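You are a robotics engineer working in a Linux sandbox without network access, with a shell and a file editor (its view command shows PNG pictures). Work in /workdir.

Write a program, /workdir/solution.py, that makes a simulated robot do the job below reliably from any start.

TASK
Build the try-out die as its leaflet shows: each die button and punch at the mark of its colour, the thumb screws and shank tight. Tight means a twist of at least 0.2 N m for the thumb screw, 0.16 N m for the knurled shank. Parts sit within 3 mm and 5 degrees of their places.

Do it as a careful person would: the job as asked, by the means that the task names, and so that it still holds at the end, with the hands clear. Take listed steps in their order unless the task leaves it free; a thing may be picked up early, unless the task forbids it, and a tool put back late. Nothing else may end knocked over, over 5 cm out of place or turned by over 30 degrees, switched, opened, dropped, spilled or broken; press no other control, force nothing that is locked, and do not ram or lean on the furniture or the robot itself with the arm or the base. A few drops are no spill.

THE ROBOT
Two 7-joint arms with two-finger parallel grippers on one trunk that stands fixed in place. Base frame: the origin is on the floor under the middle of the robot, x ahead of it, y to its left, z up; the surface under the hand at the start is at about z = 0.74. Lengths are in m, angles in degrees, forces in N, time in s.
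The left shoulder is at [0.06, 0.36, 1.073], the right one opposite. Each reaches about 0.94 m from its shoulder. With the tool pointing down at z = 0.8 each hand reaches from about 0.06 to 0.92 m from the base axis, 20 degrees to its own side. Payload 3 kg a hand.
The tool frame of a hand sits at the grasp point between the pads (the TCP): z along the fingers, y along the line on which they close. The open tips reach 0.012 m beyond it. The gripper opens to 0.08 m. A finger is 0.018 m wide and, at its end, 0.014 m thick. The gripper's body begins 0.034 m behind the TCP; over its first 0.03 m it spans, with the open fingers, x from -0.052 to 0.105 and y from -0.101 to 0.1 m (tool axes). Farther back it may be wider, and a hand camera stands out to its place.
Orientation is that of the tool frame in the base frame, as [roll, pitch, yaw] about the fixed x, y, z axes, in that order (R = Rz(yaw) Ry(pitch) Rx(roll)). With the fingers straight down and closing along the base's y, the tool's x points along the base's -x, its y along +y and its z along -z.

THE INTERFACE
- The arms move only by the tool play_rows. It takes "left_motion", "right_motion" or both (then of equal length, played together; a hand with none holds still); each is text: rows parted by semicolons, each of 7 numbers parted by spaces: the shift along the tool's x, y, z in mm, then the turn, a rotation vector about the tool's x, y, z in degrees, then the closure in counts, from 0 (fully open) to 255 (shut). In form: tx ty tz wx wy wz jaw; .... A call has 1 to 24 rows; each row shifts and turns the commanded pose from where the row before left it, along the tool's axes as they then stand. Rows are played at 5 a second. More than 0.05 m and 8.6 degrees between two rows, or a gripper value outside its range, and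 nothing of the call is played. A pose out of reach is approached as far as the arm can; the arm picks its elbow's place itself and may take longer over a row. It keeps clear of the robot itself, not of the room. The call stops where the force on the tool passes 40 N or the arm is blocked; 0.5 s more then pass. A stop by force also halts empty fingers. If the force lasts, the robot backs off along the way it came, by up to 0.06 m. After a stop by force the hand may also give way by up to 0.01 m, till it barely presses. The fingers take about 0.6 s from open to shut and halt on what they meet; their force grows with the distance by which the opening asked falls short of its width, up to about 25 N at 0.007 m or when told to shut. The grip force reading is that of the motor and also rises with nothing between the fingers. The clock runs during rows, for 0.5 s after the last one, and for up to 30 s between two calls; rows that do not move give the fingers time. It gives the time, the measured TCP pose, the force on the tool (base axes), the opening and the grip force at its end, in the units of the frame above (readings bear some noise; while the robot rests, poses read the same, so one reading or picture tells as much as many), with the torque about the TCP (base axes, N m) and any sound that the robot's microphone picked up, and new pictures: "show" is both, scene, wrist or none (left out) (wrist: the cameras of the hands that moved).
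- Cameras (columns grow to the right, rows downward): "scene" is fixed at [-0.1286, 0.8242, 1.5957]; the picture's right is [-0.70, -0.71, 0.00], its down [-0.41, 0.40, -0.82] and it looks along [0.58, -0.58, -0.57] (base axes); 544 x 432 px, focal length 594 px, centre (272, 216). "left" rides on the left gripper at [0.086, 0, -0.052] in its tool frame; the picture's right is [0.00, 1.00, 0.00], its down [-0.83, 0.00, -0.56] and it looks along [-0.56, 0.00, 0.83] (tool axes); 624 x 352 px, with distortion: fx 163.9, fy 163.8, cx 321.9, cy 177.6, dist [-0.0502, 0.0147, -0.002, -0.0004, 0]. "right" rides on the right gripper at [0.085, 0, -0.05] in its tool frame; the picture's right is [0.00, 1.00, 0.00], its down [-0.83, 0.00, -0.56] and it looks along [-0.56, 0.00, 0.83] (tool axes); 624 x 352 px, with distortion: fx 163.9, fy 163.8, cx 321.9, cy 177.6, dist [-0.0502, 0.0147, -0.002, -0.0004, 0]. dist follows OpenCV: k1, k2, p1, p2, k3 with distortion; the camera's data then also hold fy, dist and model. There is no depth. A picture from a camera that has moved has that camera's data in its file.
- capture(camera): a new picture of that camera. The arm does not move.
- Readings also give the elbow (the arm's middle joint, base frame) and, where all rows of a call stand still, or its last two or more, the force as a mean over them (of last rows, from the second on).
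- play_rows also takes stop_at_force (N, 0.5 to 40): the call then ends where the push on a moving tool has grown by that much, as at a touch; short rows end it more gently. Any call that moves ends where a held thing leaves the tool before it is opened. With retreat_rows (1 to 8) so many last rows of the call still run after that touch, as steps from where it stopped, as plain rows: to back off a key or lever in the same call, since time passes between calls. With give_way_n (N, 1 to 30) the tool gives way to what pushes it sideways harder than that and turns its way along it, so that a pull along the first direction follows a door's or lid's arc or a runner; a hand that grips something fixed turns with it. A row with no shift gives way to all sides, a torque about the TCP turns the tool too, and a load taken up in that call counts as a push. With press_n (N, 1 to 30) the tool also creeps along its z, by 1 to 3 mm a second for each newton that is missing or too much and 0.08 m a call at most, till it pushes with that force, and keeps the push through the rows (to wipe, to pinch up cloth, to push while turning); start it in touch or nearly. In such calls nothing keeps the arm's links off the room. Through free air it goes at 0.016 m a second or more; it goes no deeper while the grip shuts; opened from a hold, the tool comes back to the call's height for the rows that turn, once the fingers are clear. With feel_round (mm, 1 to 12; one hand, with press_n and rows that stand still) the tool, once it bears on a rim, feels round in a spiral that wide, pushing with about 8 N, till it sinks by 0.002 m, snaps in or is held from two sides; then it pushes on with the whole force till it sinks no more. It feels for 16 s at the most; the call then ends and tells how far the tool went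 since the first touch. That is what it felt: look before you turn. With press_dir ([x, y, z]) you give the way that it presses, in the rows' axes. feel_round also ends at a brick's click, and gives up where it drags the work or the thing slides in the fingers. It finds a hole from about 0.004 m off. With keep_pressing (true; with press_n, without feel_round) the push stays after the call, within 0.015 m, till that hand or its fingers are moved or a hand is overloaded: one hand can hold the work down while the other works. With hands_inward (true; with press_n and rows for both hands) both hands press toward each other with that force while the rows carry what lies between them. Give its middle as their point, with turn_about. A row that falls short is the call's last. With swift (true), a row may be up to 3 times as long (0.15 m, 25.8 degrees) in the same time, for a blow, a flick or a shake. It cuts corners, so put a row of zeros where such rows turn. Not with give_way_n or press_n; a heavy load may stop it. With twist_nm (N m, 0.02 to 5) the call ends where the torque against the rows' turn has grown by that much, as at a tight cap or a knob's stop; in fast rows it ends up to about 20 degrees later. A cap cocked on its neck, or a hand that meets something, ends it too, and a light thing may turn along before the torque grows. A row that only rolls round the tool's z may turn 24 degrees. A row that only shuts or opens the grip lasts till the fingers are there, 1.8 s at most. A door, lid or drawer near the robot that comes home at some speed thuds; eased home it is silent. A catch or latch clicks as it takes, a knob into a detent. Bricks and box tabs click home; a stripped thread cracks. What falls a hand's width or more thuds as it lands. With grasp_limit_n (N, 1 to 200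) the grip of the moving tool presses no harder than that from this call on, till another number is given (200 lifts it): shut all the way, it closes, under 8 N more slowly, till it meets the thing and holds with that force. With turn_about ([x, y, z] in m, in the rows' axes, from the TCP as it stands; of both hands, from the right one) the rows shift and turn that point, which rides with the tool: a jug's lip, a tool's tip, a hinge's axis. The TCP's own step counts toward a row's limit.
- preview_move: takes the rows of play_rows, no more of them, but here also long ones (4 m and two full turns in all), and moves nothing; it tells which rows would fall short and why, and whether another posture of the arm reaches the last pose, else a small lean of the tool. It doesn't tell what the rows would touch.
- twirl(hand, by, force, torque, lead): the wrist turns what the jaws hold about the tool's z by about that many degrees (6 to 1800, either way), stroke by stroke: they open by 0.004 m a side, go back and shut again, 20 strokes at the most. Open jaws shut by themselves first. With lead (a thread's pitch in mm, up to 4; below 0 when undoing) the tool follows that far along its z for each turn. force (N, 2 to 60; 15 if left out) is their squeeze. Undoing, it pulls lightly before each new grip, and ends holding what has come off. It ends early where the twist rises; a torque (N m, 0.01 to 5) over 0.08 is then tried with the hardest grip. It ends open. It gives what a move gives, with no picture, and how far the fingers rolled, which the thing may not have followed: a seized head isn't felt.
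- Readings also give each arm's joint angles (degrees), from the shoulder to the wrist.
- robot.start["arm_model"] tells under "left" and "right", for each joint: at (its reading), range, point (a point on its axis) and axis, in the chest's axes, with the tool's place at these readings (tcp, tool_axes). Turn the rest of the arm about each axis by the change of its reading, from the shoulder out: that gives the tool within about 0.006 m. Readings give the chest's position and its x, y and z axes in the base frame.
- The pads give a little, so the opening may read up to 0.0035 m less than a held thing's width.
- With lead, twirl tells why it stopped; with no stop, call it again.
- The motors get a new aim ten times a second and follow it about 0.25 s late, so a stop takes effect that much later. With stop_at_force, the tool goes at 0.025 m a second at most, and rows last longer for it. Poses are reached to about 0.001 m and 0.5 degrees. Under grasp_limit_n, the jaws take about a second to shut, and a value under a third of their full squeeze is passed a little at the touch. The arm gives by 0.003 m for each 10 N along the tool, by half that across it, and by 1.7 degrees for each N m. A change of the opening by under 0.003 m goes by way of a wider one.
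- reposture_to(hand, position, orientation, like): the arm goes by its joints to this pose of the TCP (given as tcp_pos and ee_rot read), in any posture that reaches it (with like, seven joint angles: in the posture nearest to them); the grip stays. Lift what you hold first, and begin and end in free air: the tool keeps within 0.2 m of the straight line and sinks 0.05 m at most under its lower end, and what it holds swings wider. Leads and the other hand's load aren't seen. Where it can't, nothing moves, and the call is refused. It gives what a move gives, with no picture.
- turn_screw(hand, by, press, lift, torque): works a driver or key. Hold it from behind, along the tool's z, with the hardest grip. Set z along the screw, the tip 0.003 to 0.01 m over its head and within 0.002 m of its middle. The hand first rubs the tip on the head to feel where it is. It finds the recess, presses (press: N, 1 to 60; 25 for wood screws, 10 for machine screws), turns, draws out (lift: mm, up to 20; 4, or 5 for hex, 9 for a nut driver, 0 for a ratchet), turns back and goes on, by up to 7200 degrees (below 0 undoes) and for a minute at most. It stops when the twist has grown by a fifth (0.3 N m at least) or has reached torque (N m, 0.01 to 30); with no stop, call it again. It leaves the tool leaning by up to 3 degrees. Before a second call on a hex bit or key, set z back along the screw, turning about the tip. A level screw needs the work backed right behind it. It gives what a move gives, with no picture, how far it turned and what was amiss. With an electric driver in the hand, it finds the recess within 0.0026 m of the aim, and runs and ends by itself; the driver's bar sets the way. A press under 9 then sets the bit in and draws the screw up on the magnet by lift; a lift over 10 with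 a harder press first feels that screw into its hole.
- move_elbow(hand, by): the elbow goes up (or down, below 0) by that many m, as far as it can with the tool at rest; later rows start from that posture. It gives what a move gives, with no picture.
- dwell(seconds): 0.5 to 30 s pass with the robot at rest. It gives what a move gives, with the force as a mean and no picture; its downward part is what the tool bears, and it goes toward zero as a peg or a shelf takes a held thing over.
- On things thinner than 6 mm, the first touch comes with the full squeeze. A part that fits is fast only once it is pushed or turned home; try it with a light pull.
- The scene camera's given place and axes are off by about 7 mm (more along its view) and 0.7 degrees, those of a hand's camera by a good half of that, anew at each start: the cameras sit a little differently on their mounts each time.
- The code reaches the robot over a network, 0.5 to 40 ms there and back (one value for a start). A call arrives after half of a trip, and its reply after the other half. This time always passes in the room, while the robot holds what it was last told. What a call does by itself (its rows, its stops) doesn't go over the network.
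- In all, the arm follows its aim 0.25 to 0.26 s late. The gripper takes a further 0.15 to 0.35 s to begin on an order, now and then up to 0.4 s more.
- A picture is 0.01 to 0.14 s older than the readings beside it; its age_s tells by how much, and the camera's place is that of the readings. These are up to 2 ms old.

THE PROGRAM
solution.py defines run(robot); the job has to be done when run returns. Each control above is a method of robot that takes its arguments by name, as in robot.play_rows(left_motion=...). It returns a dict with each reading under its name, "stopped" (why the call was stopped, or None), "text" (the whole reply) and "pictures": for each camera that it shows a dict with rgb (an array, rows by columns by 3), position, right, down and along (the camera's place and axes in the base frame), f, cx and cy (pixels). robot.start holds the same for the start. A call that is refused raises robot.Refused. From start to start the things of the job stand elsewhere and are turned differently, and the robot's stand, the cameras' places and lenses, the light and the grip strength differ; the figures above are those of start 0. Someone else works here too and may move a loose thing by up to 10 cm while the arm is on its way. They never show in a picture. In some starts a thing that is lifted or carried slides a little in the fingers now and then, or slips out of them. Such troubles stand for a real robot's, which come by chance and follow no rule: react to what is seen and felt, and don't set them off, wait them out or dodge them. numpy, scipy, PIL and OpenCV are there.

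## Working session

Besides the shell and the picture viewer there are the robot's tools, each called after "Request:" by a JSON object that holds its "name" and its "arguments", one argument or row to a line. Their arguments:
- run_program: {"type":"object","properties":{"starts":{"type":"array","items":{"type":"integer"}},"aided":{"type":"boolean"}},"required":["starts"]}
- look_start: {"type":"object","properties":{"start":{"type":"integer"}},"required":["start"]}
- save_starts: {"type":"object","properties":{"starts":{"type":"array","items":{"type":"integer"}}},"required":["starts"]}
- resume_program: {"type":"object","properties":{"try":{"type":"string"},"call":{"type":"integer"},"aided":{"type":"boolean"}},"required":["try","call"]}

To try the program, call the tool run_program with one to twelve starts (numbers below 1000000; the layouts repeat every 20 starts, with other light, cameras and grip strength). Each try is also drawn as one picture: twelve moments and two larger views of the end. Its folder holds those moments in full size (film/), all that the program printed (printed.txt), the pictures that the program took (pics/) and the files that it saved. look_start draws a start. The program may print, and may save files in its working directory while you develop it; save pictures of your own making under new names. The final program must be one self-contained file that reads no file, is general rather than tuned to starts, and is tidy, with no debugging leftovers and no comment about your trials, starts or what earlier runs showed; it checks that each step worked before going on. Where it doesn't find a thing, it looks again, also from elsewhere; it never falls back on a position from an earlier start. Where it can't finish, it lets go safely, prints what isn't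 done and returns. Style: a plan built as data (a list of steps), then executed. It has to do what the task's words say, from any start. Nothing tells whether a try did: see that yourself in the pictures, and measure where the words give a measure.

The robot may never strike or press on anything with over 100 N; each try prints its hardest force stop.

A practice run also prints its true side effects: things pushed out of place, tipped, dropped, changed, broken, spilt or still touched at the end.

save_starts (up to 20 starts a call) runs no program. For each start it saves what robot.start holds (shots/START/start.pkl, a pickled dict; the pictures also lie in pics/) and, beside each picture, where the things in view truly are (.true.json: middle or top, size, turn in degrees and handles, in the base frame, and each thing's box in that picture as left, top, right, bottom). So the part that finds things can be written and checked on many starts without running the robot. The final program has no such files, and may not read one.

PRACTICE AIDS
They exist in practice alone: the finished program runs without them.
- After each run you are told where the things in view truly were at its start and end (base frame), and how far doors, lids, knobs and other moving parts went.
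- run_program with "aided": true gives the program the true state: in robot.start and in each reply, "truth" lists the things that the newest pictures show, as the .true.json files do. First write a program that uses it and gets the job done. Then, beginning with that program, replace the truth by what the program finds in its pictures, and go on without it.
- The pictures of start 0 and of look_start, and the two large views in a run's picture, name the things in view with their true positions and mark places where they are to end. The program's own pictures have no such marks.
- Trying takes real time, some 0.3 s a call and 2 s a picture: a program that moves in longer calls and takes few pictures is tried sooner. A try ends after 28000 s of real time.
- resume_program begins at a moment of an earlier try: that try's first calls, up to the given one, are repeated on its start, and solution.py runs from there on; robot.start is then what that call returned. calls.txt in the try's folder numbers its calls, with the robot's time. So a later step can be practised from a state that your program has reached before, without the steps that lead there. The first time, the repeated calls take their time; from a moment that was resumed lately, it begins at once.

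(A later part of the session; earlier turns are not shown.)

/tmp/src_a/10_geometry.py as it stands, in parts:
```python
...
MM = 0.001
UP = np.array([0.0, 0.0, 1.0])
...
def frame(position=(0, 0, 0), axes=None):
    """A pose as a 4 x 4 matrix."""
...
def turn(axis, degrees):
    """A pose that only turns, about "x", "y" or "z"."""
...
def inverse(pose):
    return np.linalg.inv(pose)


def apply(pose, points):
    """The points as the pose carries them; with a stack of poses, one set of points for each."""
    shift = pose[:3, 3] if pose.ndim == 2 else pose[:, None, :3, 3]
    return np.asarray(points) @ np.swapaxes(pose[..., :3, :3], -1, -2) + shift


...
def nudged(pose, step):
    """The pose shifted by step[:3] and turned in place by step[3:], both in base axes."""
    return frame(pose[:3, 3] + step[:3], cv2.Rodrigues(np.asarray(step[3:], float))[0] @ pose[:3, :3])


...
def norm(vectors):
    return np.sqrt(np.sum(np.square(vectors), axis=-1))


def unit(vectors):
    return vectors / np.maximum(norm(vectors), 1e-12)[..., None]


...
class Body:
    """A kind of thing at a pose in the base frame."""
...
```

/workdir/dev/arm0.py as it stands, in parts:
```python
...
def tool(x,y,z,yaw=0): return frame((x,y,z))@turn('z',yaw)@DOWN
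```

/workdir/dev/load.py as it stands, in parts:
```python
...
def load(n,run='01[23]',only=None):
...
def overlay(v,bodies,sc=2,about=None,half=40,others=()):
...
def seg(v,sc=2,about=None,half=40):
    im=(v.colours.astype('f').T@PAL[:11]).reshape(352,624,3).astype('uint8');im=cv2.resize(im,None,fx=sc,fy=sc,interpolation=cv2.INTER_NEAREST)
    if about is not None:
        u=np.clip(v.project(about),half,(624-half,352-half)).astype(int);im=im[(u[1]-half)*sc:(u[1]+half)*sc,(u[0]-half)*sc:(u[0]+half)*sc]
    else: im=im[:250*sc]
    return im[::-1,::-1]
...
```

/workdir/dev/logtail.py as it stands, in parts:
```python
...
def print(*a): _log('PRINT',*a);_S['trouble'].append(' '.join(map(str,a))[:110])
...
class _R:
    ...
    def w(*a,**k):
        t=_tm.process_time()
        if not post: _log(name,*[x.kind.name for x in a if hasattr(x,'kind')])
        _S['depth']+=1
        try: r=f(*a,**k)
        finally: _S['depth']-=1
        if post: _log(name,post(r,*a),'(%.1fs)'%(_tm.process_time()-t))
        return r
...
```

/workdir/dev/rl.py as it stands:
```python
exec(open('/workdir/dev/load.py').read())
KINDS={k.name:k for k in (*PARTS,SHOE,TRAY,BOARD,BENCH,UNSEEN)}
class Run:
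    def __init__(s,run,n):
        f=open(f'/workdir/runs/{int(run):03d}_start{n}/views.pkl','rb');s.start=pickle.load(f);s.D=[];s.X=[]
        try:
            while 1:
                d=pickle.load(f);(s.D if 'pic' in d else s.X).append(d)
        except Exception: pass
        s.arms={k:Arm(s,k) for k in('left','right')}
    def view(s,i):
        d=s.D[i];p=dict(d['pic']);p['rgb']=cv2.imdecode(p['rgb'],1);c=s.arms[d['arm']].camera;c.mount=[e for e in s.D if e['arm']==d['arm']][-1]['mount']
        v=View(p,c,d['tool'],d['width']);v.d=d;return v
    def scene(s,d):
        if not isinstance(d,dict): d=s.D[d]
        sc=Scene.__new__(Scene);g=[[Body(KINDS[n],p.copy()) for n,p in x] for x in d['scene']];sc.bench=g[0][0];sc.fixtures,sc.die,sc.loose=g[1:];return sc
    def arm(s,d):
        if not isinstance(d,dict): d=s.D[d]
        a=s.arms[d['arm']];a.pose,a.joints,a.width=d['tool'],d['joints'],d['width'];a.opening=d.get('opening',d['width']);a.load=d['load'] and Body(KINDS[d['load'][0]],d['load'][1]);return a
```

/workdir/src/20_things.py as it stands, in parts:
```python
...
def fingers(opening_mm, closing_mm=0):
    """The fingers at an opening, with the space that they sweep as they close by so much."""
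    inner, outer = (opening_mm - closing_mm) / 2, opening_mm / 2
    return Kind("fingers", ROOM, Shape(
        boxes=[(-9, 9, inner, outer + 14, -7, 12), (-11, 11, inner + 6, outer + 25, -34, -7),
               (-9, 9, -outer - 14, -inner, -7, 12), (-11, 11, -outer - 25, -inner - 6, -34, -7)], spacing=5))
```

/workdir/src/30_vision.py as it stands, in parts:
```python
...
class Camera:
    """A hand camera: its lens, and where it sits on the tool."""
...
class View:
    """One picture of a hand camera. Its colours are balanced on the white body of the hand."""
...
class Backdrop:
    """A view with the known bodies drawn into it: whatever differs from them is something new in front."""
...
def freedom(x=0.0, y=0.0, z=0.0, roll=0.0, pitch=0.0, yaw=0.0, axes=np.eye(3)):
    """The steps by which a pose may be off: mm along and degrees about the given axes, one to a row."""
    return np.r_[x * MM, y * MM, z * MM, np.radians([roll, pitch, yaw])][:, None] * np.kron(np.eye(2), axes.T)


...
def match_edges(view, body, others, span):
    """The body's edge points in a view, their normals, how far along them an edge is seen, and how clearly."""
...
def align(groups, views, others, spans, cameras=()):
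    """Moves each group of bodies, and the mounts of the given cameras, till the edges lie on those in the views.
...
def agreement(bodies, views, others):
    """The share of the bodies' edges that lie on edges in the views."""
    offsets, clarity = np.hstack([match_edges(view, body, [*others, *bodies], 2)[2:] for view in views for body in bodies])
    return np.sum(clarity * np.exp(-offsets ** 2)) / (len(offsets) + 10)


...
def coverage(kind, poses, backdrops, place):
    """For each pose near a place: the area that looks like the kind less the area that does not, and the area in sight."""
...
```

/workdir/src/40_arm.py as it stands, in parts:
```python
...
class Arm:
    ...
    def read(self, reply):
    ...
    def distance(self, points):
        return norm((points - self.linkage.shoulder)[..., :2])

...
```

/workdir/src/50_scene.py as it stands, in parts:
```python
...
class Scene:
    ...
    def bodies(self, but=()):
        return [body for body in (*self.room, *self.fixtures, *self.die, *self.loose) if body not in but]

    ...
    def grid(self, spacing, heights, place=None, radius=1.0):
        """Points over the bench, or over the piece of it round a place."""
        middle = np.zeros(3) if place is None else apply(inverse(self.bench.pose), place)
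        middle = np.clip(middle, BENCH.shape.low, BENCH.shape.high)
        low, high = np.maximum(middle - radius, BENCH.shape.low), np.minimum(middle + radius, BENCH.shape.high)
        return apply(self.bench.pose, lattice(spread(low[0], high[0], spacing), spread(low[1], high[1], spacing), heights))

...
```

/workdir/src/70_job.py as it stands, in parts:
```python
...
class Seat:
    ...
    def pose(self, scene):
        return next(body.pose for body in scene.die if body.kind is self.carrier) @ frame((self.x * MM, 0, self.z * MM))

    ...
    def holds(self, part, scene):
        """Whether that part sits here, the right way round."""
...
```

```bash
cd /workdir && grep -h 'twirl' runs/018_start36/log.txt | cut -c1-420; echo; grep 'twirl.*stopped' runs/01[5678]_*/log.txt | sed 's/.*start\([0-9]*\).*torqu=\([0-9.]*\).*rolled: /\1 \2 /' | cut -c1-220; grep -c "tighten" runs/018_start36/log.txt
```

```text
1410.2  . twirl r 1 by=1080 force=15 torqu=0.3 lead=1.0 [607.2 -95.6 868.6] F [-0.4, -0.4, -0.2] w 38.3 !! fingers rolled: 1080.0 strokes: 7
1472.4  . twirl r 1 by=1080 force=15 torqu=0.3 lead=1.0 [607.5 -95.7 866. ] F [-0.1, -0.1, -0.6] w 38.3 !! fingers rolled: 900.0 strokes: 6
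1547.1  . twirl r 1 by=1080 force=15 torqu=0.3 lead=1.0 [605.5 -95.8 864.9] F [-0.1, 0.6, 0.5] w 38.1 !! fingers rolled: 595.0 strokes: 8 stopped: it turns too hard, or the strokes slip, at about 0.28 N m
1605.6  . twirl r 1 by=1080 force=15 torqu=0.3 lead=1.0 [606.6 -95.6 865.6] F [-0.4, 0.7, -0.2] w 37.8 !! fingers rolled: 235.0 strokes: 4 stopped: the twist at the wrist rose to the torque asked for
1691.1  . twirl r 1 by=1080 force=15 torqu=0.3 lead=1.0 [647.7  -9.1 869. ] F [0.0, -0.3, 0.2] w 38.3 !! fingers rolled: 1070.0 strokes: 7
1752.4  . twirl r 1 by=1080 force=15 torqu=0.3 lead=1.0 [647.5  -8.7 867.3] F [-0.7, 0.1, 0.6] w 38.3 !! fingers rolled: 900.0 strokes: 6
1788.2  . twirl r 1 by=1080 force=15 torqu=0.3 lead=1.0 [647.   -9.1 867. ] F [0.2, -0.5, -0.2] w 38.2 !! fingers rolled: 210.0 strokes: 4 stopped: it turns too hard, or the strokes slip, at about 0.27 N m
1854.0  . twirl r 1 by=1080 force=15 torqu=0.3 lead=1.0 [647.6  -8.8 865.8] F [-0.3, -0.2, 0.2] w 37.9 !! fingers rolled: 211.0 strokes: 4 stopped: the twist at the wrist rose to the torque asked for
2010.5  . twirl r 1 by=1080 force=15 torqu=0.25 lead=1.25 [627.2 -52.7 882.5] F [0.0, -0.8, 0.1] w 38.8 !! fingers rolled: 1070.0 strokes: 7
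2079.4  . twirl r 1 by=1080 force=15 torqu=0.25 lead=1.25 [627.5 -51.7 883.9] F [-0.4, -0.2, -0.8] w 38.8 !! fingers rolled: 900.0 strokes: 6
2116.0  . twirl r 1 by=1080 force=15 torqu=0.25 lead=1.25 [627.  -52.3 884.5] F [-0.5, 0.2, 0.7] w 39.5 !! fingers rolled: 232.0 strokes: 4 stopped: the twist at the wrist rose to the torque asked for

40 0.3 430.0 strokes: 5 stopped: the twist at the wrist rose to the torque asked for
40 0.3 195.0 strokes: 4 stopped: the twist at the wrist rose to the torque asked for
38 0.3 261.0 strokes: 4 stopped: the twist at the wrist rose to the torque asked for
38 0.3 635.0 strokes: 6 stopped: the twist at the wrist rose to the torque asked for
38 0.25 246.0 strokes: 4 stopped: the twist at the wrist rose to the torque asked for
39 0.3 226.0 strokes: 4 stopped: the twist at the wrist rose to the torque asked for
39 0.3 210.0 strokes: 4 stopped: the twist at the wrist rose to the torque asked for
39 0.3 210.0 strokes: 4 stopped: the twist at the wrist rose to the torque asked for
39 0.25 1041.0 strokes: 8 stopped: the twist at the wrist rose to the torque asked for
22 0.3 261.0 strokes: 4 stopped: it turns too hard, or the strokes slip, at about 0.28 N m
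22 0.3 216.0 strokes: 4 stopped: the twist at the wrist rose to the torque asked for
22 0.3 292.0 strokes: 4 stopped: the twist at the wrist rose to the torque asked for
22 0.25 1040.0 strokes: 8 stopped: the twist at the wrist rose to the torque asked for
28 0.3 224.0 strokes: 4 stopped: the twist at the wrist rose to the torque asked for
28 0.3 235.0 strokes: 4 stopped: the twist at the wrist rose to the torque asked for
28 0.25 583.0 strokes: 7 stopped: the twist at the wrist rose to the torque asked for
33 0.3 246.0 strokes: 4 stopped: the twist at the wrist rose to the torque asked for
33 0.3 231.0 strokes: 4 stopped: the twist at the wrist rose to the torque asked for
33 0.25 247.0 strokes: 4 stopped: the twist at the wrist rose to the torque asked for
36 0.3 595.0 strokes: 8 stopped: it turns too hard, or the strokes slip, at about 0.28 N m
36 0.3 235.0 strokes: 4 stopped: the twist at the wrist rose to the torque asked for
36 0.3 210.0 strokes: 4 stopped: it turns too hard, or the strokes slip, at about 0.27 N m
36 0.3 211.0 strokes: 4 stopped: the twist at the wrist rose to the torque asked for
36 0.25 232.0 strokes: 4 stopped: the twist at the wrist rose to the torque asked for
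37 0.3 272.0 strokes: 5 stopped: the twist at the wrist rose to the torque asked for
37 0.3 246.0 strokes: 4 stopped: the twist at the wrist rose to the torque asked for
37 0.25 364.0 strokes: 5 stopped: the twist at the wrist rose to the torque asked for
41 0.3 210.0 strokes: 4 stopped: the twist at the wrist rose to the torque asked for
41 0.3 210.0 strokes: 4 stopped: the twist at the wrist rose to the torque asked for
41 0.25 11.0 strokes: 2 stopped: the twist at the wrist rose to the torque asked for
5
```

```bash
cd /workdir && export OMP_NUM_THREADS=1 && cat dev/t11.py && cat > /tmp/q.py <<'E'
exec(open('/workdir/dev/rl.py').read())
ims=[]
for r,n,i in (18,45,140),(17,25,129),(18,37,159):
    R=Run(r,n);V=[R.view(j) for j in range(i-4,i+2)];S=R.scene(i-1);k=KINDS[R.D[i]['load'][0]];p=min((b for b in S.loose if b.kind is k),key=lambda b:norm(b.middle-V[4].tool[:3,3]))
    C=[p.middle]*4+[Body(k,v.tool@R.D[i]['load'][1]).middle for v in V[4:]]
    ims+=[overlay(v,[],3,c,42) for v,c in zip(V,C)]+[seg(v,3,c,42) for v,c in zip(V,C)]
cv2.imwrite('/tmp/a.png',grid(ims,6))
E
python /tmp/q.py
```

```text
# replays the close inspections of an aided run: RUN_START[_view]
exec(open('/workdir/dev/rl.py').read())
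import re
def groups(r,s):
    L=open(f'/workdir/runs/{int(r):03d}_start{s}/log.txt').read().split('\n');V=[];name=None
    for l in L:
        if m:=re.search(r'\. view (\d+)',l): V.append(int(m[1]))
        if m:=re.search(r'holds (\w+) ([a-z ]+) \[(.*?)\]',l): yield V[-3:],KINDS[m[2]],np.array(m[3].split(),float)*MM,m[1]
def judge(sc,truth,place,kind):
    o=[];T=[t for t in truth if t['name'] in KINDS and t['name']!='die shoe']
    for p in sc.loose:
        if norm((p.middle-place)[:2])>.12 or p.kind is SHANK: continue
        c=[t for t in T if t['name']==p.kind.name]
        if not c: continue
        t=min(c,key=lambda t:norm(p.middle-t['centre']));e=(p.middle-t['centre'])/MM;main=p.kind is kind and norm(p.middle-place)<.02;dt=min(abs(p.tilt-t['tilt']),abs(180-p.tilt-t['tilt']) if p.kind.ends_alike else 999)
        if norm(e)>(1.5 if main else 5) or dt>(4 if main else 20): o.append(f"{'*'*int(main)}{p.kind.name} e{e.round(1)} T{p.tilt:.0f}/{t['tilt']}")
    return o
if __name__=='__main__':
  for n in sys.argv[1:]:
    r,s,*only=n.split('_');R=Run(r,s);t0=time.process_time();k=0
    for V,kind,pos,held in groups(r,s):
        if only and str(V[-1]) not in only: continue
        sc=R.scene(V[0]);views=[R.view(i) for i in V];ex=min((p for p in sc.loose if p.kind is kind),key=lambda p:norm(p.pose[:3,3]-pos));known=list(sc.loose);truth=max((v.d['truth'] or [] for v in views),key=len)
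        if not only and held=='False' and ex.tilt<3 and kind.colour not in(SILVER,BLACK,STEEL): continue
        sc.find_parts(views,ex.middle,.12);k+=1;o=judge(sc,truth,ex.middle,kind)
        new=[p for p in sc.loose if p.kind is kind and p not in known and norm(p.middle-ex.middle)<.04]
        if not new: o.append('NOT FOUND')
        elif kind is SHANK and norm(new[0].middle-ex.middle)>.0015: o.append('shank '+str((new[0].middle-ex.middle)/MM))
        lost=collections.Counter(p.kind.name for p in known)-collections.Counter(p.kind.name for p in sc.loose)
        if lost: o.append('lost '+str(list(lost)))
        if o: print(n,V[-1],kind.name,held,'|',*o,flush=True)
    print(n,k,'%.0fs'%(time.process_time()-t0))
```

View /tmp/a.png

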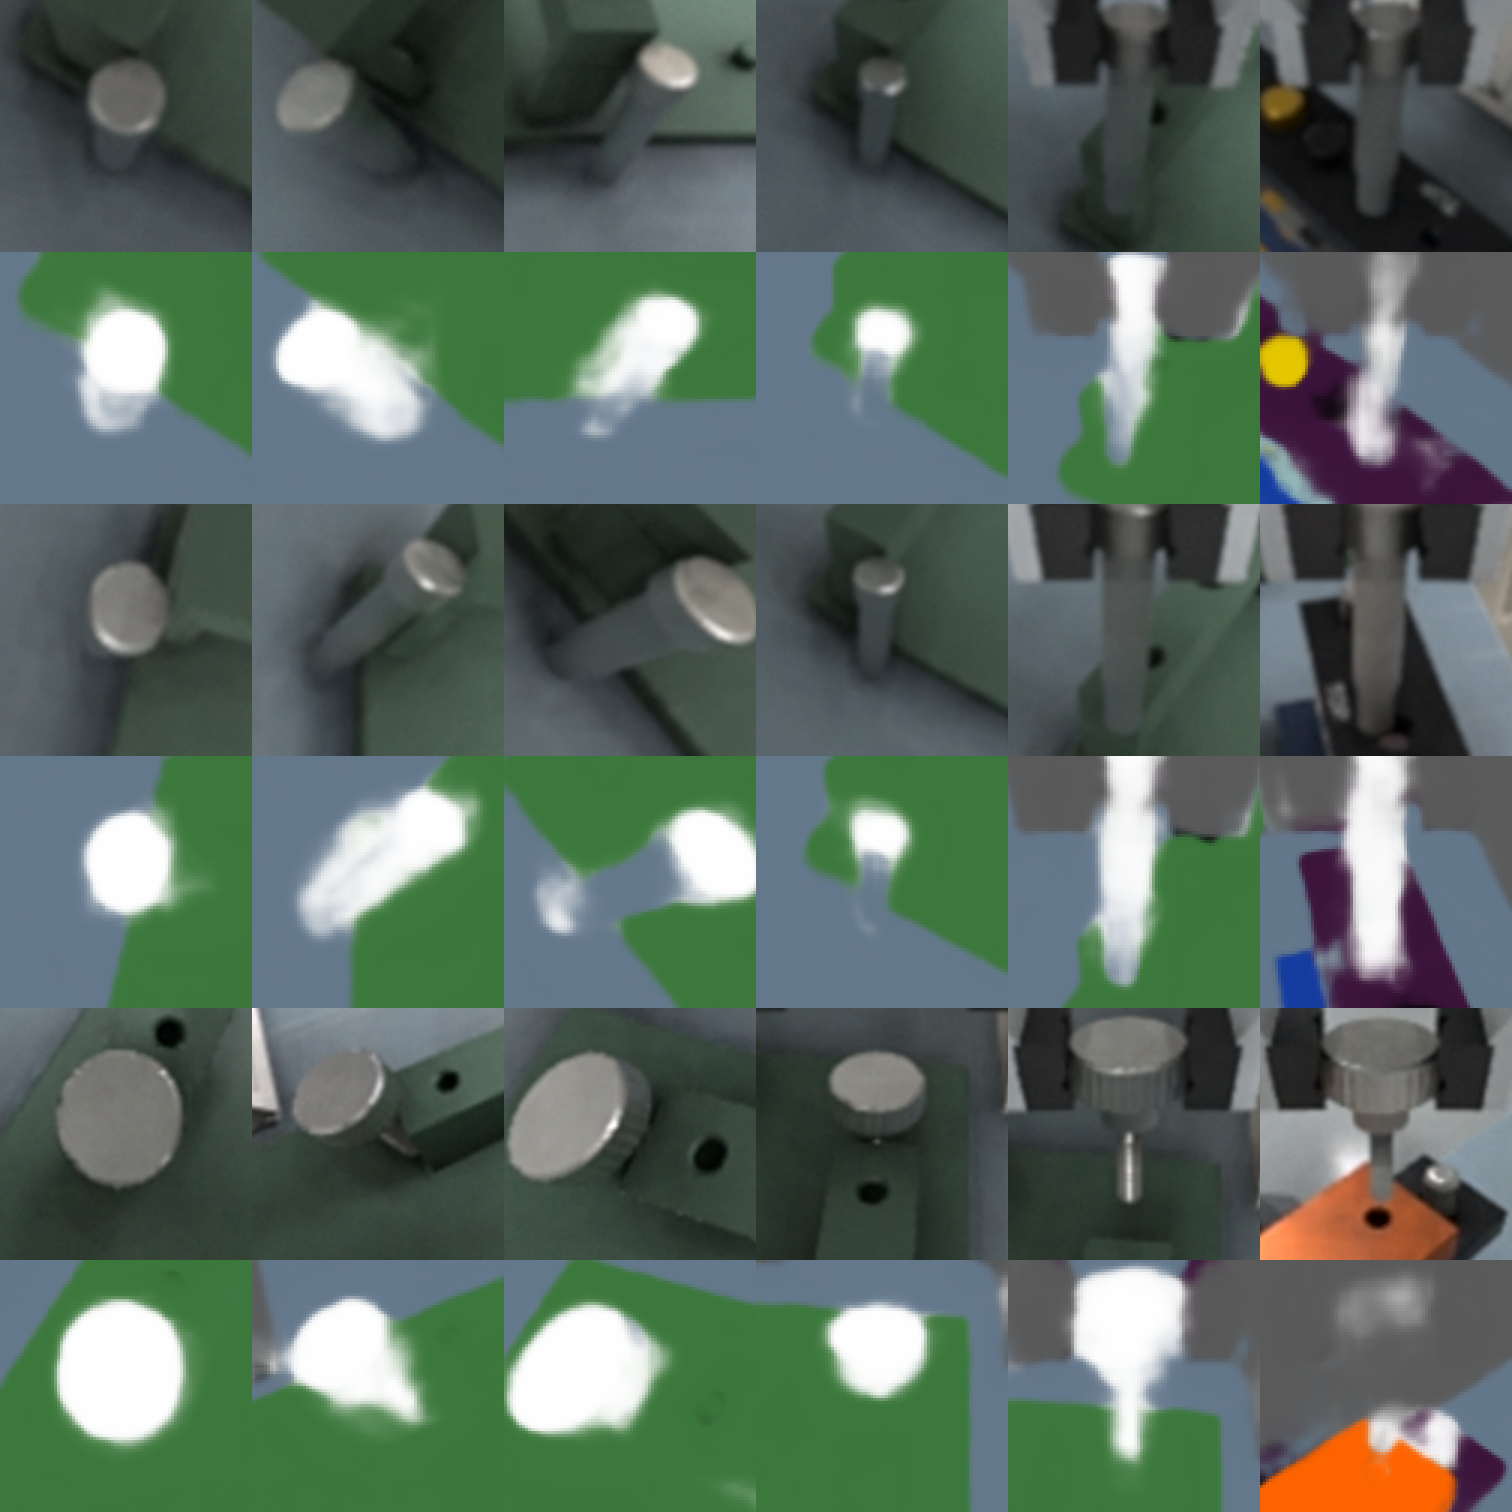

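```bash
cd /workdir && export OMP_NUM_THREADS=1 && cat > dev/h2.py <<'E'
exec(open('/workdir/dev/rl.py').read())
O=pickle.load(open('/tmp/holds.pkl','rb'))
_rec=recognise;recognise=lambda rgb:(None,None)
def mk(d):
    c=Camera.__new__(Camera);c.__dict__.update(d['cam']);p=dict(d['pic']);p['rgb']=cv2.imdecode(p['rgb'],1);return View(p,c,d['tool'],d['width'])
if __name__=='__main__':
  for d in O:
    k=KINDS[d['load'][0]]
    if k.stands: continue
    v=mk(d);tool=d['tool'];hold=d['first'];piv=apply(hold,UP*apply(inverse(hold),UP*2.5*MM)[2]);g=unit(-tool[2,:3]*(1,0,1));A=[]
    for s in (0,3.5):
        row=[]
        for a in (-14,-10.5,-7,-3.5,0,3.5,7,10.5,14):
            b=Body(k,tool@frame(piv+g*s*MM)@turn('y',a)@frame(-piv)@hold);align([([b],freedom(.2,.3,.2,.5,.3,.3,tool[:3,:3]))],[v],[],(2,1.5,1.5))
            X,N,o,c=match_edges(v,b,[],2);w=.3+N[:,1]**2;row.append(np.sum(w*c*np.exp(-o**2))/(w.sum()+3))
        A.append(row)
    A=np.array(A);i,j=divmod(A.argmax(),9);odd=norm(d['e'])>2.2 or abs(d['dt'])>2.5
    if odd or (abs(j-4)>1 and A.max()>A[:,3:6].max()+.01): print('*'*int(odd),d['id'],k.name,d['e'].round(1),'%.0f'%d['dt'],(A*100).astype(int).tolist())
E
python dev/h2.py
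```

```text
 15_40_126 black punch [ 0.2 -0.1  0.2] -0 [[29, 45, 37, 33, 25, 17, 27, 20, 19], [24, 25, 27, 27, 17, 16, 18, 26, 16]]
* 15_40_135 silver punch [0.4 0.2 3.3] 0 [[23, 28, 35, 36, 42, 29, 37, 29, 32], [37, 35, 41, 47, 47, 38, 35, 36, 30]]
 15_40_162 thumb screw [0.2 0.1 0.4] -0 [[37, 35, 35, 36, 26, 30, 35, 37, 26], [30, 30, 18, 25, 22, 25, 23, 28, 25]]
 16_26_119 silver punch [-0.5 -0.4 -0.6] 1 [[27, 30, 33, 41, 34, 32, 36, 39, 36], [28, 37, 44, 43, 36, 31, 38, 30, 34]]
 16_26_120 silver punch [-0.1  0.  -0.2] 0 [[32, 25, 25, 25, 33, 31, 32, 30, 41], [27, 32, 33, 33, 27, 27, 26, 34, 33]]
 16_26_140 gold punch [ 0.4 -0.  -0. ] -2 [[27, 26, 18, 24, 39, 35, 33, 36, 33], [32, 20, 28, 33, 32, 27, 22, 35, 41]]
 16_26_141 gold punch [0.5 0.5 0.6] -1 [[13, 21, 27, 22, 44, 27, 29, 32, 30], [20, 32, 45, 36, 44, 35, 41, 40, 31]]
 16_34_125 gold punch [ 0.1  0.5 -0.1] 1 [[39, 39, 43, 37, 36, 27, 27, 43, 32], [28, 34, 36, 39, 28, 26, 27, 24, 21]]
* 16_38_113 gold punch [ 0.1 -0.   1.1] -3 [[11, 15, 20, 34, 45, 29, 33, 17, 18], [16, 17, 21, 28, 25, 24, 23, 18, 16]]
* 16_38_114 gold punch [-0.2 -0.1  0.8] 3 [[19, 19, 29, 26, 22, 29, 53, 50, 42], [30, 33, 47, 47, 46, 49, 51, 65, 55]]
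* 16_38_131 silver punch [-1.1 -0.3  1.3] -3 [[25, 38, 35, 32, 28, 32, 33, 26, 27], [35, 41, 33, 26, 27, 26, 28, 24, 31]]
 16_38_132 silver punch [-0.5  0.1  0.6] 2 [[26, 37, 44, 41, 38, 36, 39, 36, 30], [38, 33, 33, 31, 29, 34, 34, 28, 25]]
 16_38_149 thumb screw [ 0.7 -0.8 -0.1] 2 [[42, 44, 47, 42, 28, 22, 26, 24, 21], [33, 26, 27, 22, 24, 20, 25, 25, 25]]
 16_38_158 thumb screw [-0.1  0.2 -1. ] -0 [[30, 32, 41, 27, 26, 29, 33, 24, 34], [29, 44, 29, 24, 25, 20, 28, 26, 20]]
 16_38_159 thumb screw [-0.3  0.4 -0.9] 0 [[29, 27, 34, 36, 23, 28, 22, 26, 30], [28, 46, 20, 24, 23, 22, 22, 23, 36]]
 16_39_183 black punch [ 0.3  0.3 -0.3] 1 [[35, 42, 38, 38, 33, 22, 20, 28, 28], [33, 23, 30, 27, 23, 20, 27, 22, 29]]
 16_39_209 thumb screw [ 0.4 -0.2  0.4] 1 [[36, 45, 43, 42, 27, 30, 40, 35, 28], [33, 41, 29, 30, 36, 32, 28, 30, 35]]
 16_39_218 thumb screw [-0.3  0.6  0.1] 2 [[35, 36, 36, 27, 18, 25, 20, 23, 26], [37, 28, 20, 18, 18, 17, 16, 19, 23]]
 16_39_219 thumb screw [ 0.1  0.6 -0.8] 2 [[26, 30, 33, 20, 18, 16, 23, 25, 24], [27, 21, 16, 18, 20, 20, 16, 19, 18]]
 17_22_113 black punch [-0.1  0.2 -0.2] 0 [[33, 33, 34, 44, 39, 37, 25, 23, 20], [29, 43, 45, 29, 24, 22, 18, 15, 20]]
 17_22_114 black punch [ 0.1 -0.5 -0.1] 0 [[39, 37, 29, 31, 35, 36, 29, 33, 24], [32, 32, 30, 25, 21, 26, 21, 16, 14]]
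 17_22_172 thumb screw [ 0.5 -0.2 -0.2] 1 [[44, 44, 46, 25, 23, 33, 23, 26, 30], [35, 27, 24, 23, 27, 25, 23, 24, 21]]
 17_22_173 thumb screw [-0.1 -0.5  0. ] 0 [[44, 44, 47, 26, 19, 28, 25, 36, 29], [38, 26, 25, 28, 32, 33, 30, 34, 33]]
 17_25_114 black punch [0.3 0.3 0.3] -0 [[35, 42, 34, 38, 30, 17, 26, 28, 19], [33, 21, 24, 21, 18, 27, 21, 19, 12]]
* 17_25_129 silver punch [ 3.6  0.6 -0.6] 9 [[25, 24, 22, 22, 19, 17, 16, 18, 24], [24, 24, 26, 22, 18, 20, 20, 26, 18]]
* 17_25_130 silver punch [ 3.   1.2 -0.7] 9 [[29, 32, 35, 26, 24, 19, 23, 17, 20], [30, 32, 29, 31, 25, 28, 25, 22, 16]]
* 17_25_131 silver punch [ 1.4  0.4 -4.9] 6 [[29, 34, 34, 34, 40, 29, 28, 24, 36], [28, 33, 34, 46, 27, 27, 33, 40, 18]]
 17_27_128 black punch [ 0.1  0.  -1.5] 0 [[29, 24, 23, 32, 24, 23, 21, 17, 32], [25, 33, 36, 26, 21, 17, 16, 20, 17]]
 17_28_116 black punch [ 0.1  0.6 -0.2] 1 [[33, 48, 40, 45, 40, 30, 24, 32, 30], [30, 24, 29, 30, 19, 21, 24, 16, 16]]
* 17_28_132 silver punch [1.7 0.7 2.9] 6 [[38, 30, 38, 30, 38, 38, 39, 32, 28], [44, 42, 39, 39, 33, 41, 39, 43, 41]]
* 17_28_133 silver punch [2.2 0.3 2.6] 6 [[20, 28, 28, 26, 36, 36, 31, 27, 21], [25, 30, 26, 24, 27, 33, 26, 19, 22]]
* 18_33_162 black punch [0.  0.3 2.5] -0 [[23, 26, 30, 31, 40, 28, 24, 33, 35], [23, 28, 27, 32, 34, 30, 35, 33, 31]]
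 18_36_151 thumb screw [-0.6  0.1 -0.2] 1 [[41, 55, 45, 42, 26, 27, 23, 28, 28], [32, 34, 24, 18, 22, 19, 21, 23, 26]]
 18_37_124 black punch [-0.2  0.4 -0.2] -0 [[24, 34, 35, 38, 36, 24, 25, 33, 42], [27, 23, 30, 37, 27, 20, 31, 31, 15]]
* 18_37_159 thumb screw [ 2.7 -0.1 -0.8] 9 [[35, 37, 43, 44, 41, 30, 26, 24, 27], [28, 42, 37, 38, 28, 26, 24, 24, 27]]
* 18_37_160 thumb screw [ 2.   0.1 -1.2] 9 [[39, 39, 44, 47, 36, 35, 32, 22, 27], [27, 32, 34, 35, 30, 26, 22, 26, 37]]
 18_41_108 gold punch [-0.1  0.3 -0.7] 1 [[38, 38, 37, 38, 29, 34, 33, 29, 26], [37, 41, 36, 39, 31, 29, 30, 24, 23]]
 18_41_109 gold punch [ 0.4 -0.2 -0.7] -0 [[32, 35, 36, 37, 28, 35, 32, 33, 41], [24, 31, 32, 36, 33, 27, 22, 32, 35]]
 18_41_153 thumb screw [ 0.   0.1 -0.1] -0 [[47, 46, 41, 38, 26, 38, 29, 29, 34], [35, 48, 26, 33, 30, 27, 25, 28, 26]]
 18_41_154 thumb screw [ 0.3 -0.1 -0.2] -0 [[44, 42, 40, 39, 24, 34, 27, 36, 34], [36, 45, 22, 23, 17, 28, 31, 29, 21]]
 18_45_132 black punch [-0.1 -0.1 -0.7] 1 [[30, 34, 31, 28, 26, 15, 16, 20, 26], [30, 25, 25, 24, 17, 15, 19, 22, 17]]
* 18_45_140 silver punch [ 2.6  0.8 -0.3] 7 [[29, 32, 34, 27, 23, 24, 18, 16, 22], [22, 24, 24, 16, 15, 14, 14, 18, 21]]
* 18_45_141 silver punch [2.8 1.1 0.2] 7 [[27, 28, 34, 30, 28, 22, 23, 21, 18], [20, 26, 22, 22, 21, 21, 17, 19, 19]]
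 18_50_109 gold punch [ 0.1 -0.1  0.6] -1 [[50, 45, 47, 38, 38, 29, 23, 25, 24], [32, 38, 36, 36, 32, 25, 27, 27, 21]]
 18_50_118 black punch [-0.2  0.   0.2] -0 [[32, 40, 38, 41, 39, 26, 27, 38, 48], [36, 31, 37, 42, 27, 24, 30, 36, 23]]
```

```bash
cd /workdir && export OMP_NUM_THREADS=1 && cat > /tmp/q.py <<'E'
exec(open('/workdir/dev/h2.py').read().split("if __name__")[0])
ims=[]
for id in '18_36_151 18_41_154 17_22_173 16_39_218 18_37_160 18_50_109 18_45_132 16_26_120 18_41_109 17_25_130'.split():
    d=next(d for d in O if d['id']==id);v=mk(d);b=Body(KINDS[d['load'][0]],d['tool']@d['first']);ims.append(overlay(v,[b,Body(v.fingers.kind,v.fingers.pose)],6,b.middle,44)[:,114:-114])
cv2.imwrite('/tmp/a.png',grid(ims,5))
E
python /tmp/q.py
```

```text
(no output)
```

View /tmp/a.png

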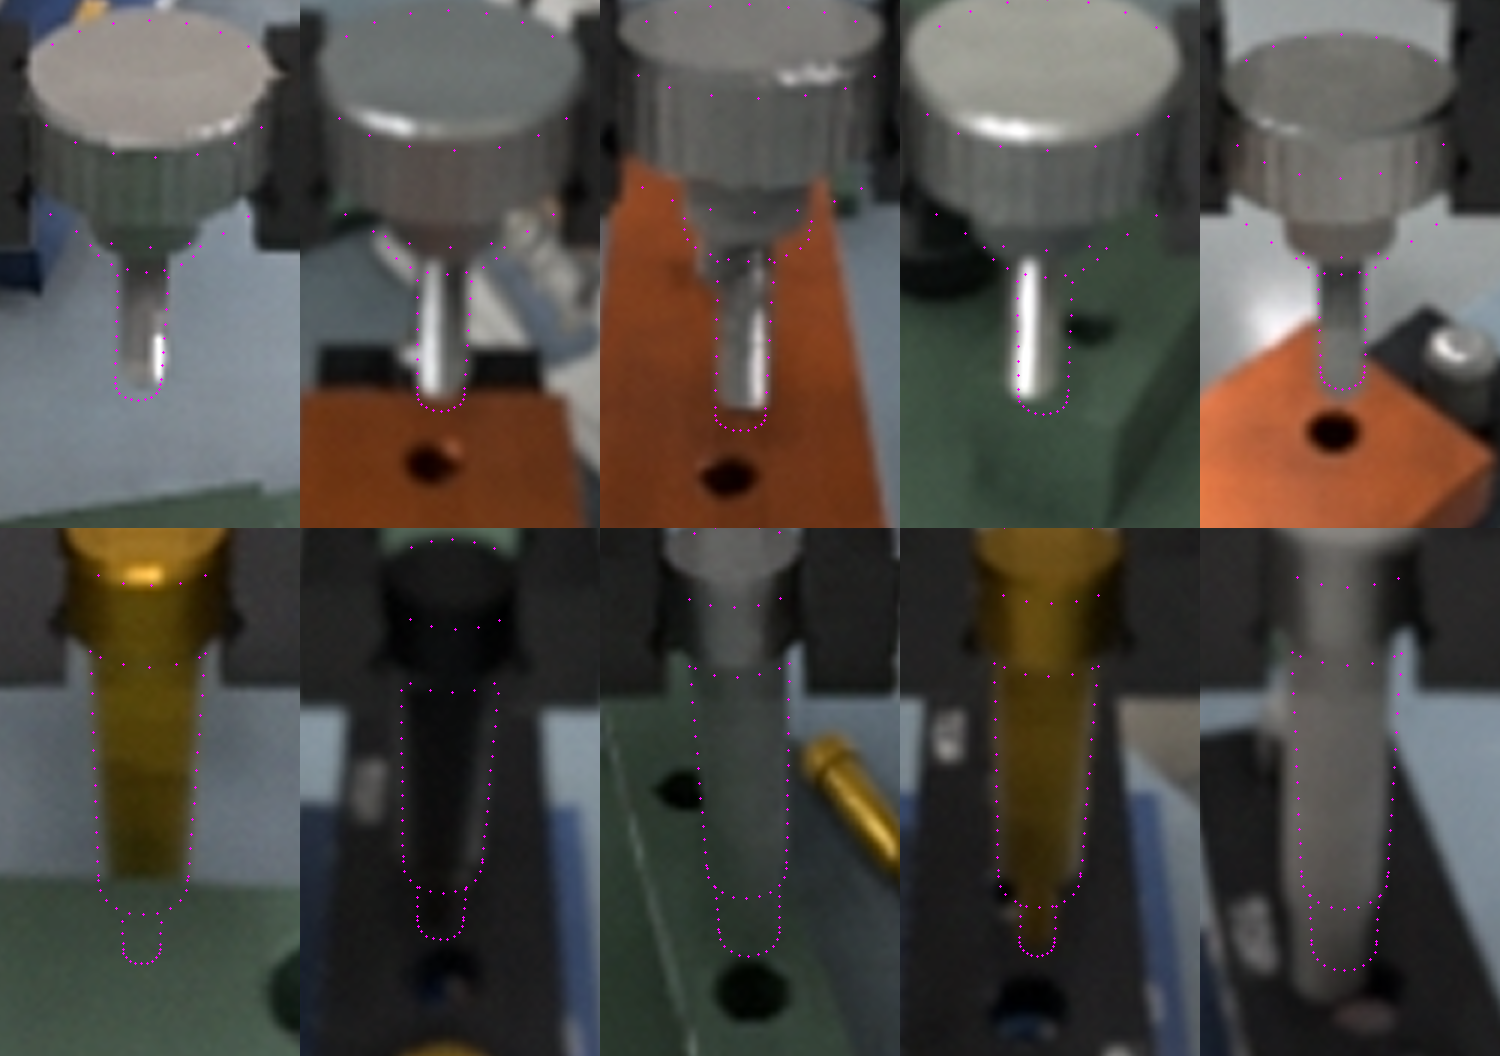

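```bash
cd /workdir && export OMP_NUM_THREADS=1 && cat > dev/h3.py <<'E'
exec(open('/workdir/dev/rl.py').read())
O=pickle.load(open('/tmp/holds.pkl','rb'));ids={d['id'] for d in O};R=None;ims=[]
for d in O:
    r,n,i=map(int,d['id'].split('_'));k=KINDS[d['load'][0]]
    if k.stands or f'{r}_{n}_{i-1}' in ids or d['true']['tilt']>25: continue
    if R is None or R.id!=(r,n): R=Run(r,n);R.id=r,n
    V=[R.view(j) for j in range(i-4,i)];S=R.scene(i-1);p=min((b for b in S.loose if b.kind is k),key=lambda b:norm(b.middle-d['tool'][:3,3]));Ot=S.bodies(but=[p]);B=[Backdrop(v,Ot) for v in V]
    T=[t for v in V for t in v.d['truth'] or [] if t['name']==k.name]
    if not T: continue
    t=min(T,key=lambda t:norm(p.middle-t['centre']))
    if t['tilt']>25: continue
    H=k.shape.high[2];top=apply(p.pose,UP*H);G=np.arange(-12,12.1,3);P=np.array([nudged(frame(top),np.radians([0,0,0,b,-a,0]))@frame(-UP*H) for a in G for b in G])
    cov=coverage(k,P,B,p.middle)[0];near=[b for b in Ot if b.distance(p.middle)<.08];ag=np.array([agreement([Body(k,q)],V,near) for q in P]);M=np.maximum(cov,0)*ag
    def at(s): j=s.argmax();return '(%d,%d) %.2f'%(G[j//9],G[j%9],s[j]/s[40])
    true=np.degrees((np.array(t['centre'])-top)[:2]/(H/2))
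    print(d['id'],k.name,'T',t['tilt'],true.round(),'est %.0f'%p.tilt,'cov',at(cov),'ag',at(ag),'both',at(M),'z %.0f'%(p.pose[2,3]/MM),flush=True)
E
python dev/h3.py
```

```text
15_40_116 gold punch T 0 [-0. -1.] est 0 cov (0,0) 1.00 ag (0,0) 1.00 both (0,0) 1.00 z 740
15_40_125 black punch T 0 [-1.  1.] est 0 cov (0,0) 1.00 ag (0,0) 1.00 both (0,0) 1.00 z 740
15_40_134 silver punch T 2 [-2. -2.] est 2 cov (0,-3) 1.00 ag (0,-3) 1.04 both (0,-3) 1.04 z 752
15_40_153 thumb screw T 0 [0. 1.] est 0 cov (3,0) 1.00 ag (0,0) 1.00 both (0,0) 1.00 z 740
15_40_162 thumb screw T 0 [-0.  1.] est 0 cov (0,-3) 1.00 ag (0,3) 1.05 both (0,3) 1.05 z 754
16_26_119 silver punch T 0 [-0. -0.] est 0 cov (3,0) 1.02 ag (0,0) 1.00 both (0,0) 1.00 z 740
16_26_128 black punch T 0 [-0. -1.] est 0 cov (3,0) 1.00 ag (0,0) 1.00 both (0,0) 1.00 z 740
16_34_107 gold punch T 0 [-0. -0.] est 0 cov (0,0) 1.00 ag (0,0) 1.00 both (0,0) 1.00 z 740
16_34_113 gold punch T 0 [-1. -1.] est 0 cov (0,0) 1.00 ag (0,0) 1.00 both (0,0) 1.00 z 740
16_34_119 gold punch T 0 [ 0. -0.] est 0 cov (0,0) 1.00 ag (0,0) 1.00 both (0,0) 1.00 z 740
16_34_125 gold punch T 0 [ 0. -0.] est 0 cov (0,0) 1.00 ag (0,0) 1.00 both (0,0) 1.00 z 740
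16_34_131 gold punch T 0 [-1.  0.] est 0 cov (0,0) 1.00 ag (0,0) 1.00 both (0,0) 1.00 z 740
16_38_122 black punch T 0 [-1. -0.] est 0 cov (0,0) 1.00 ag (0,0) 1.00 both (0,0) 1.00 z 740
16_38_149 thumb screw T 0 [-0. -1.] est 0 cov (0,0) 1.00 ag (0,0) 1.00 both (0,0) 1.00 z 740
16_38_158 thumb screw T 0 [1. 2.] est 0 cov (3,3) 1.00 ag (-6,6) 1.22 both (-6,6) 1.21 z 753
16_39_173 gold punch T 0 [-0. -0.] est 0 cov (0,0) 1.00 ag (0,0) 1.00 both (0,0) 1.00 z 740
16_39_182 black punch T 0 [-1. -1.] est 0 cov (0,0) 1.00 ag (0,0) 1.00 both (0,0) 1.00 z 752
16_39_191 silver punch T 0 [-0.  1.] est 0 cov (6,0) 1.03 ag (0,0) 1.00 both (0,0) 1.00 z 752
16_39_209 thumb screw T 0 [0. 0.] est 0 cov (0,0) 1.00 ag (0,0) 1.00 both (0,0) 1.00 z 740
16_39_218 thumb screw T 0 [0. 2.] est 0 cov (0,3) 1.00 ag (0,0) 1.00 both (0,0) 1.00 z 752
17_22_104 gold punch T 0 [-0. -1.] est 0 cov (0,0) 1.00 ag (0,0) 1.00 both (0,0) 1.00 z 740
17_22_113 black punch T 0 [-0. -0.] est 0 cov (0,0) 1.00 ag (0,0) 1.00 both (0,0) 1.00 z 740
17_22_129 silver punch T 0 [-0. -1.] est 0 cov (-3,3) 1.00 ag (0,0) 1.00 both (0,0) 1.00 z 740
17_22_163 thumb screw T 0 [0. 0.] est 0 cov (0,0) 1.00 ag (3,0) 1.05 both (3,0) 1.04 z 740
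17_22_172 thumb screw T 0 [ 2. -1.] est 0 cov (0,0) 1.00 ag (3,3) 1.03 both (3,3) 1.02 z 752
17_23_123 gold punch T 0 [1. 1.] est 0 cov (0,0) 1.00 ag (0,0) 1.00 both (0,0) 1.00 z 740
17_23_132 black punch T 0 [-1. -0.] est 0 cov (0,0) 1.00 ag (0,0) 1.00 both (0,0) 1.00 z 752
17_23_148 silver punch T 0 [-0. -1.] est 0 cov (0,0) 1.00 ag (0,0) 1.00 both (0,0) 1.00 z 740
17_23_186 thumb screw T 0 [-0.  0.] est 0 cov (0,-3) 1.00 ag (-3,0) 1.00 both (-3,0) 1.01 z 752
17_25_104 gold punch T 0 [ 0. -0.] est 0 cov (0,0) 1.00 ag (0,0) 1.00 both (0,0) 1.00 z 754
17_25_113 black punch T 0 [-0.  1.] est 0 cov (0,0) 1.00 ag (0,0) 1.00 both (0,0) 1.00 z 740
17_25_129 silver punch T 9 [-2.  6.] est 0 cov (0,6) 1.02 ag (6,-6) 1.32 both (0,6) 1.33 z 739
17_27_58 silver punch T 0 [ 0. -1.] est 0 cov (0,-3) 1.00 ag (0,0) 1.00 both (0,0) 1.00 z 740
17_27_118 gold punch T 0 [-0. -0.] est 0 cov (0,0) 1.00 ag (0,0) 1.00 both (0,0) 1.00 z 754
17_27_127 black punch T 3 [-3. -0.] est 3 cov (-3,-3) 1.00 ag (-3,0) 1.15 both (-3,0) 1.15 z 752
17_27_143 silver punch T 0 [-1. -1.] est 0 cov (-3,-3) 1.01 ag (0,0) 1.00 both (0,0) 1.00 z 754
17_28_107 gold punch T 0 [-0. -0.] est 0 cov (0,0) 1.00 ag (0,0) 1.00 both (0,0) 1.00 z 740
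17_28_116 black punch T 0 [-0.  1.] est 0 cov (0,0) 1.00 ag (0,0) 1.00 both (0,0) 1.00 z 752
17_28_138 silver punch T 0 [-1.  1.] est 0 cov (6,12) 1.05 ag (0,0) 1.00 both (0,0) 1.00 z 754
17_28_210 thumb screw T 0 [-0. -1.] est 0 cov (0,0) 1.00 ag (0,0) 1.00 both (0,0) 1.00 z 740
17_28_219 thumb screw T 0 [0. 1.] est 0 cov (0,0) 1.00 ag (3,0) 1.01 both (3,0) 1.01 z 740
17_29_113 gold punch T 0 [ 0. -0.] est 0 cov (0,0) 1.00 ag (0,0) 1.00 both (0,0) 1.00 z 740
17_29_122 black punch T 0 [-1.  0.] est 0 cov (0,0) 1.00 ag (0,0) 1.00 both (0,0) 1.00 z 754
17_29_138 silver punch T 0 [-1.  1.] est 0 cov (0,3) 1.01 ag (0,0) 1.00 both (0,0) 1.00 z 740
18_33_119 silver punch T 0 [-1.  0.] est 0 cov (0,0) 1.00 ag (0,0) 1.00 both (0,0) 1.00 z 740
18_33_152 gold punch T 0 [0. 0.] est 0 cov (0,0) 1.00 ag (0,0) 1.00 both (0,0) 1.00 z 740
18_33_161 black punch T 0 [-1.  0.] est 0 cov (0,0) 1.00 ag (0,0) 1.00 both (0,0) 1.00 z 740
18_33_170 silver punch T 0 [-0.  0.] est 0 cov (0,-3) 1.01 ag (0,0) 1.00 both (0,0) 1.00 z 754
18_33_210 thumb screw T 0 [-1.  1.] est 0 cov (0,0) 1.00 ag (0,0) 1.00 both (0,0) 1.00 z 740
18_33_217 thumb screw T 0 [-2.  1.] est 0 cov (0,-3) 1.00 ag (0,3) 1.03 both (0,3) 1.01 z 740
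18_33_226 thumb screw T 0 [-2. -0.] est 0 cov (3,0) 1.01 ag (0,0) 1.00 both (0,0) 1.00 z 754
18_36_115 gold punch T 0 [-0.  1.] est 0 cov (0,0) 1.00 ag (-3,0) 1.00 both (0,0) 1.00 z 754
18_36_124 black punch T 0 [-1. -1.] est 0 cov (0,0) 1.00 ag (0,0) 1.00 both (0,0) 1.00 z 754
18_36_133 silver punch T 0 [-0. -1.] est 0 cov (6,-3) 1.03 ag (0,0) 1.00 both (0,0) 1.00 z 752
18_36_151 thumb screw T 0 [-1. -1.] est 0 cov (0,3) 1.00 ag (0,0) 1.00 both (0,0) 1.00 z 752
18_36_160 thumb screw T 0 [-1.  1.] est 0 cov (0,3) 1.00 ag (3,0) 1.02 both (0,3) 1.02 z 754
18_37_54 black punch T 0 [-0.  0.] est 0 cov (0,0) 1.00 ag (0,0) 1.00 both (0,0) 1.00 z 740
18_37_114 gold punch T 0 [-0.  0.] est 0 cov (0,0) 1.00 ag (0,0) 1.00 both (0,0) 1.00 z 754
18_37_123 black punch T 0 [-0.  1.] est 0 cov (-3,6) 1.02 ag (0,0) 1.00 both (0,0) 1.00 z 754
18_37_132 silver punch T 0 [-0.  0.] est 0 cov (0,0) 1.00 ag (0,0) 1.00 both (0,0) 1.00 z 740
18_37_159 thumb screw T 9 [-8.  1.] est 0 cov (-3,3) 1.00 ag (-3,3) 1.03 both (-3,3) 1.04 z 752
18_41_108 gold punch T 0 [0. 0.] est 0 cov (0,0) 1.00 ag (0,0) 1.00 both (0,0) 1.00 z 740
18_41_117 black punch T 0 [-1. -0.] est 0 cov (3,0) 1.02 ag (0,0) 1.00 both (0,0) 1.00 z 754
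18_41_126 silver punch T 0 [-1. -0.] est 0 cov (-3,0) 1.00 ag (0,0) 1.00 both (0,0) 1.00 z 740
18_41_144 thumb screw T 0 [-1. -1.] est 2 cov (0,0) 1.00 ag (0,3) 1.08 both (0,3) 1.07 z 740
18_41_153 thumb screw T 0 [-1.  1.] est 0 cov (0,0) 1.00 ag (0,0) 1.00 both (0,0) 1.00 z 752
18_45_122 gold punch T 0 [-1. -1.] est 0 cov (3,0) 1.01 ag (0,0) 1.00 both (0,0) 1.00 z 754
18_45_131 black punch T 0 [0. 1.] est 0 cov (0,0) 1.00 ag (0,0) 1.00 both (0,0) 1.00 z 740
18_45_140 silver punch T 9 [-3.  7.] est 2 cov (3,6) 1.01 ag (3,-3) 1.07 both (3,-3) 1.04 z 740
18_50_109 gold punch T 0 [-1. -0.] est 2 cov (-3,3) 1.01 ag (0,0) 1.00 both (-3,3) 1.01 z 740
18_50_118 black punch T 0 [ 0. -0.] est 0 cov (0,0) 1.00 ag (0,0) 1.00 both (0,0) 1.00 z 740
18_50_127 silver punch T 0 [-1. -0.] est 0 cov (3,0) 1.01 ag (0,0) 1.00 both (0,0) 1.00 z 754
18_50_145 thumb screw T 0 [0. 1.] est 0 cov (0,0) 1.00 ag (0,0) 1.00 both (0,0) 1.00 z 740
```

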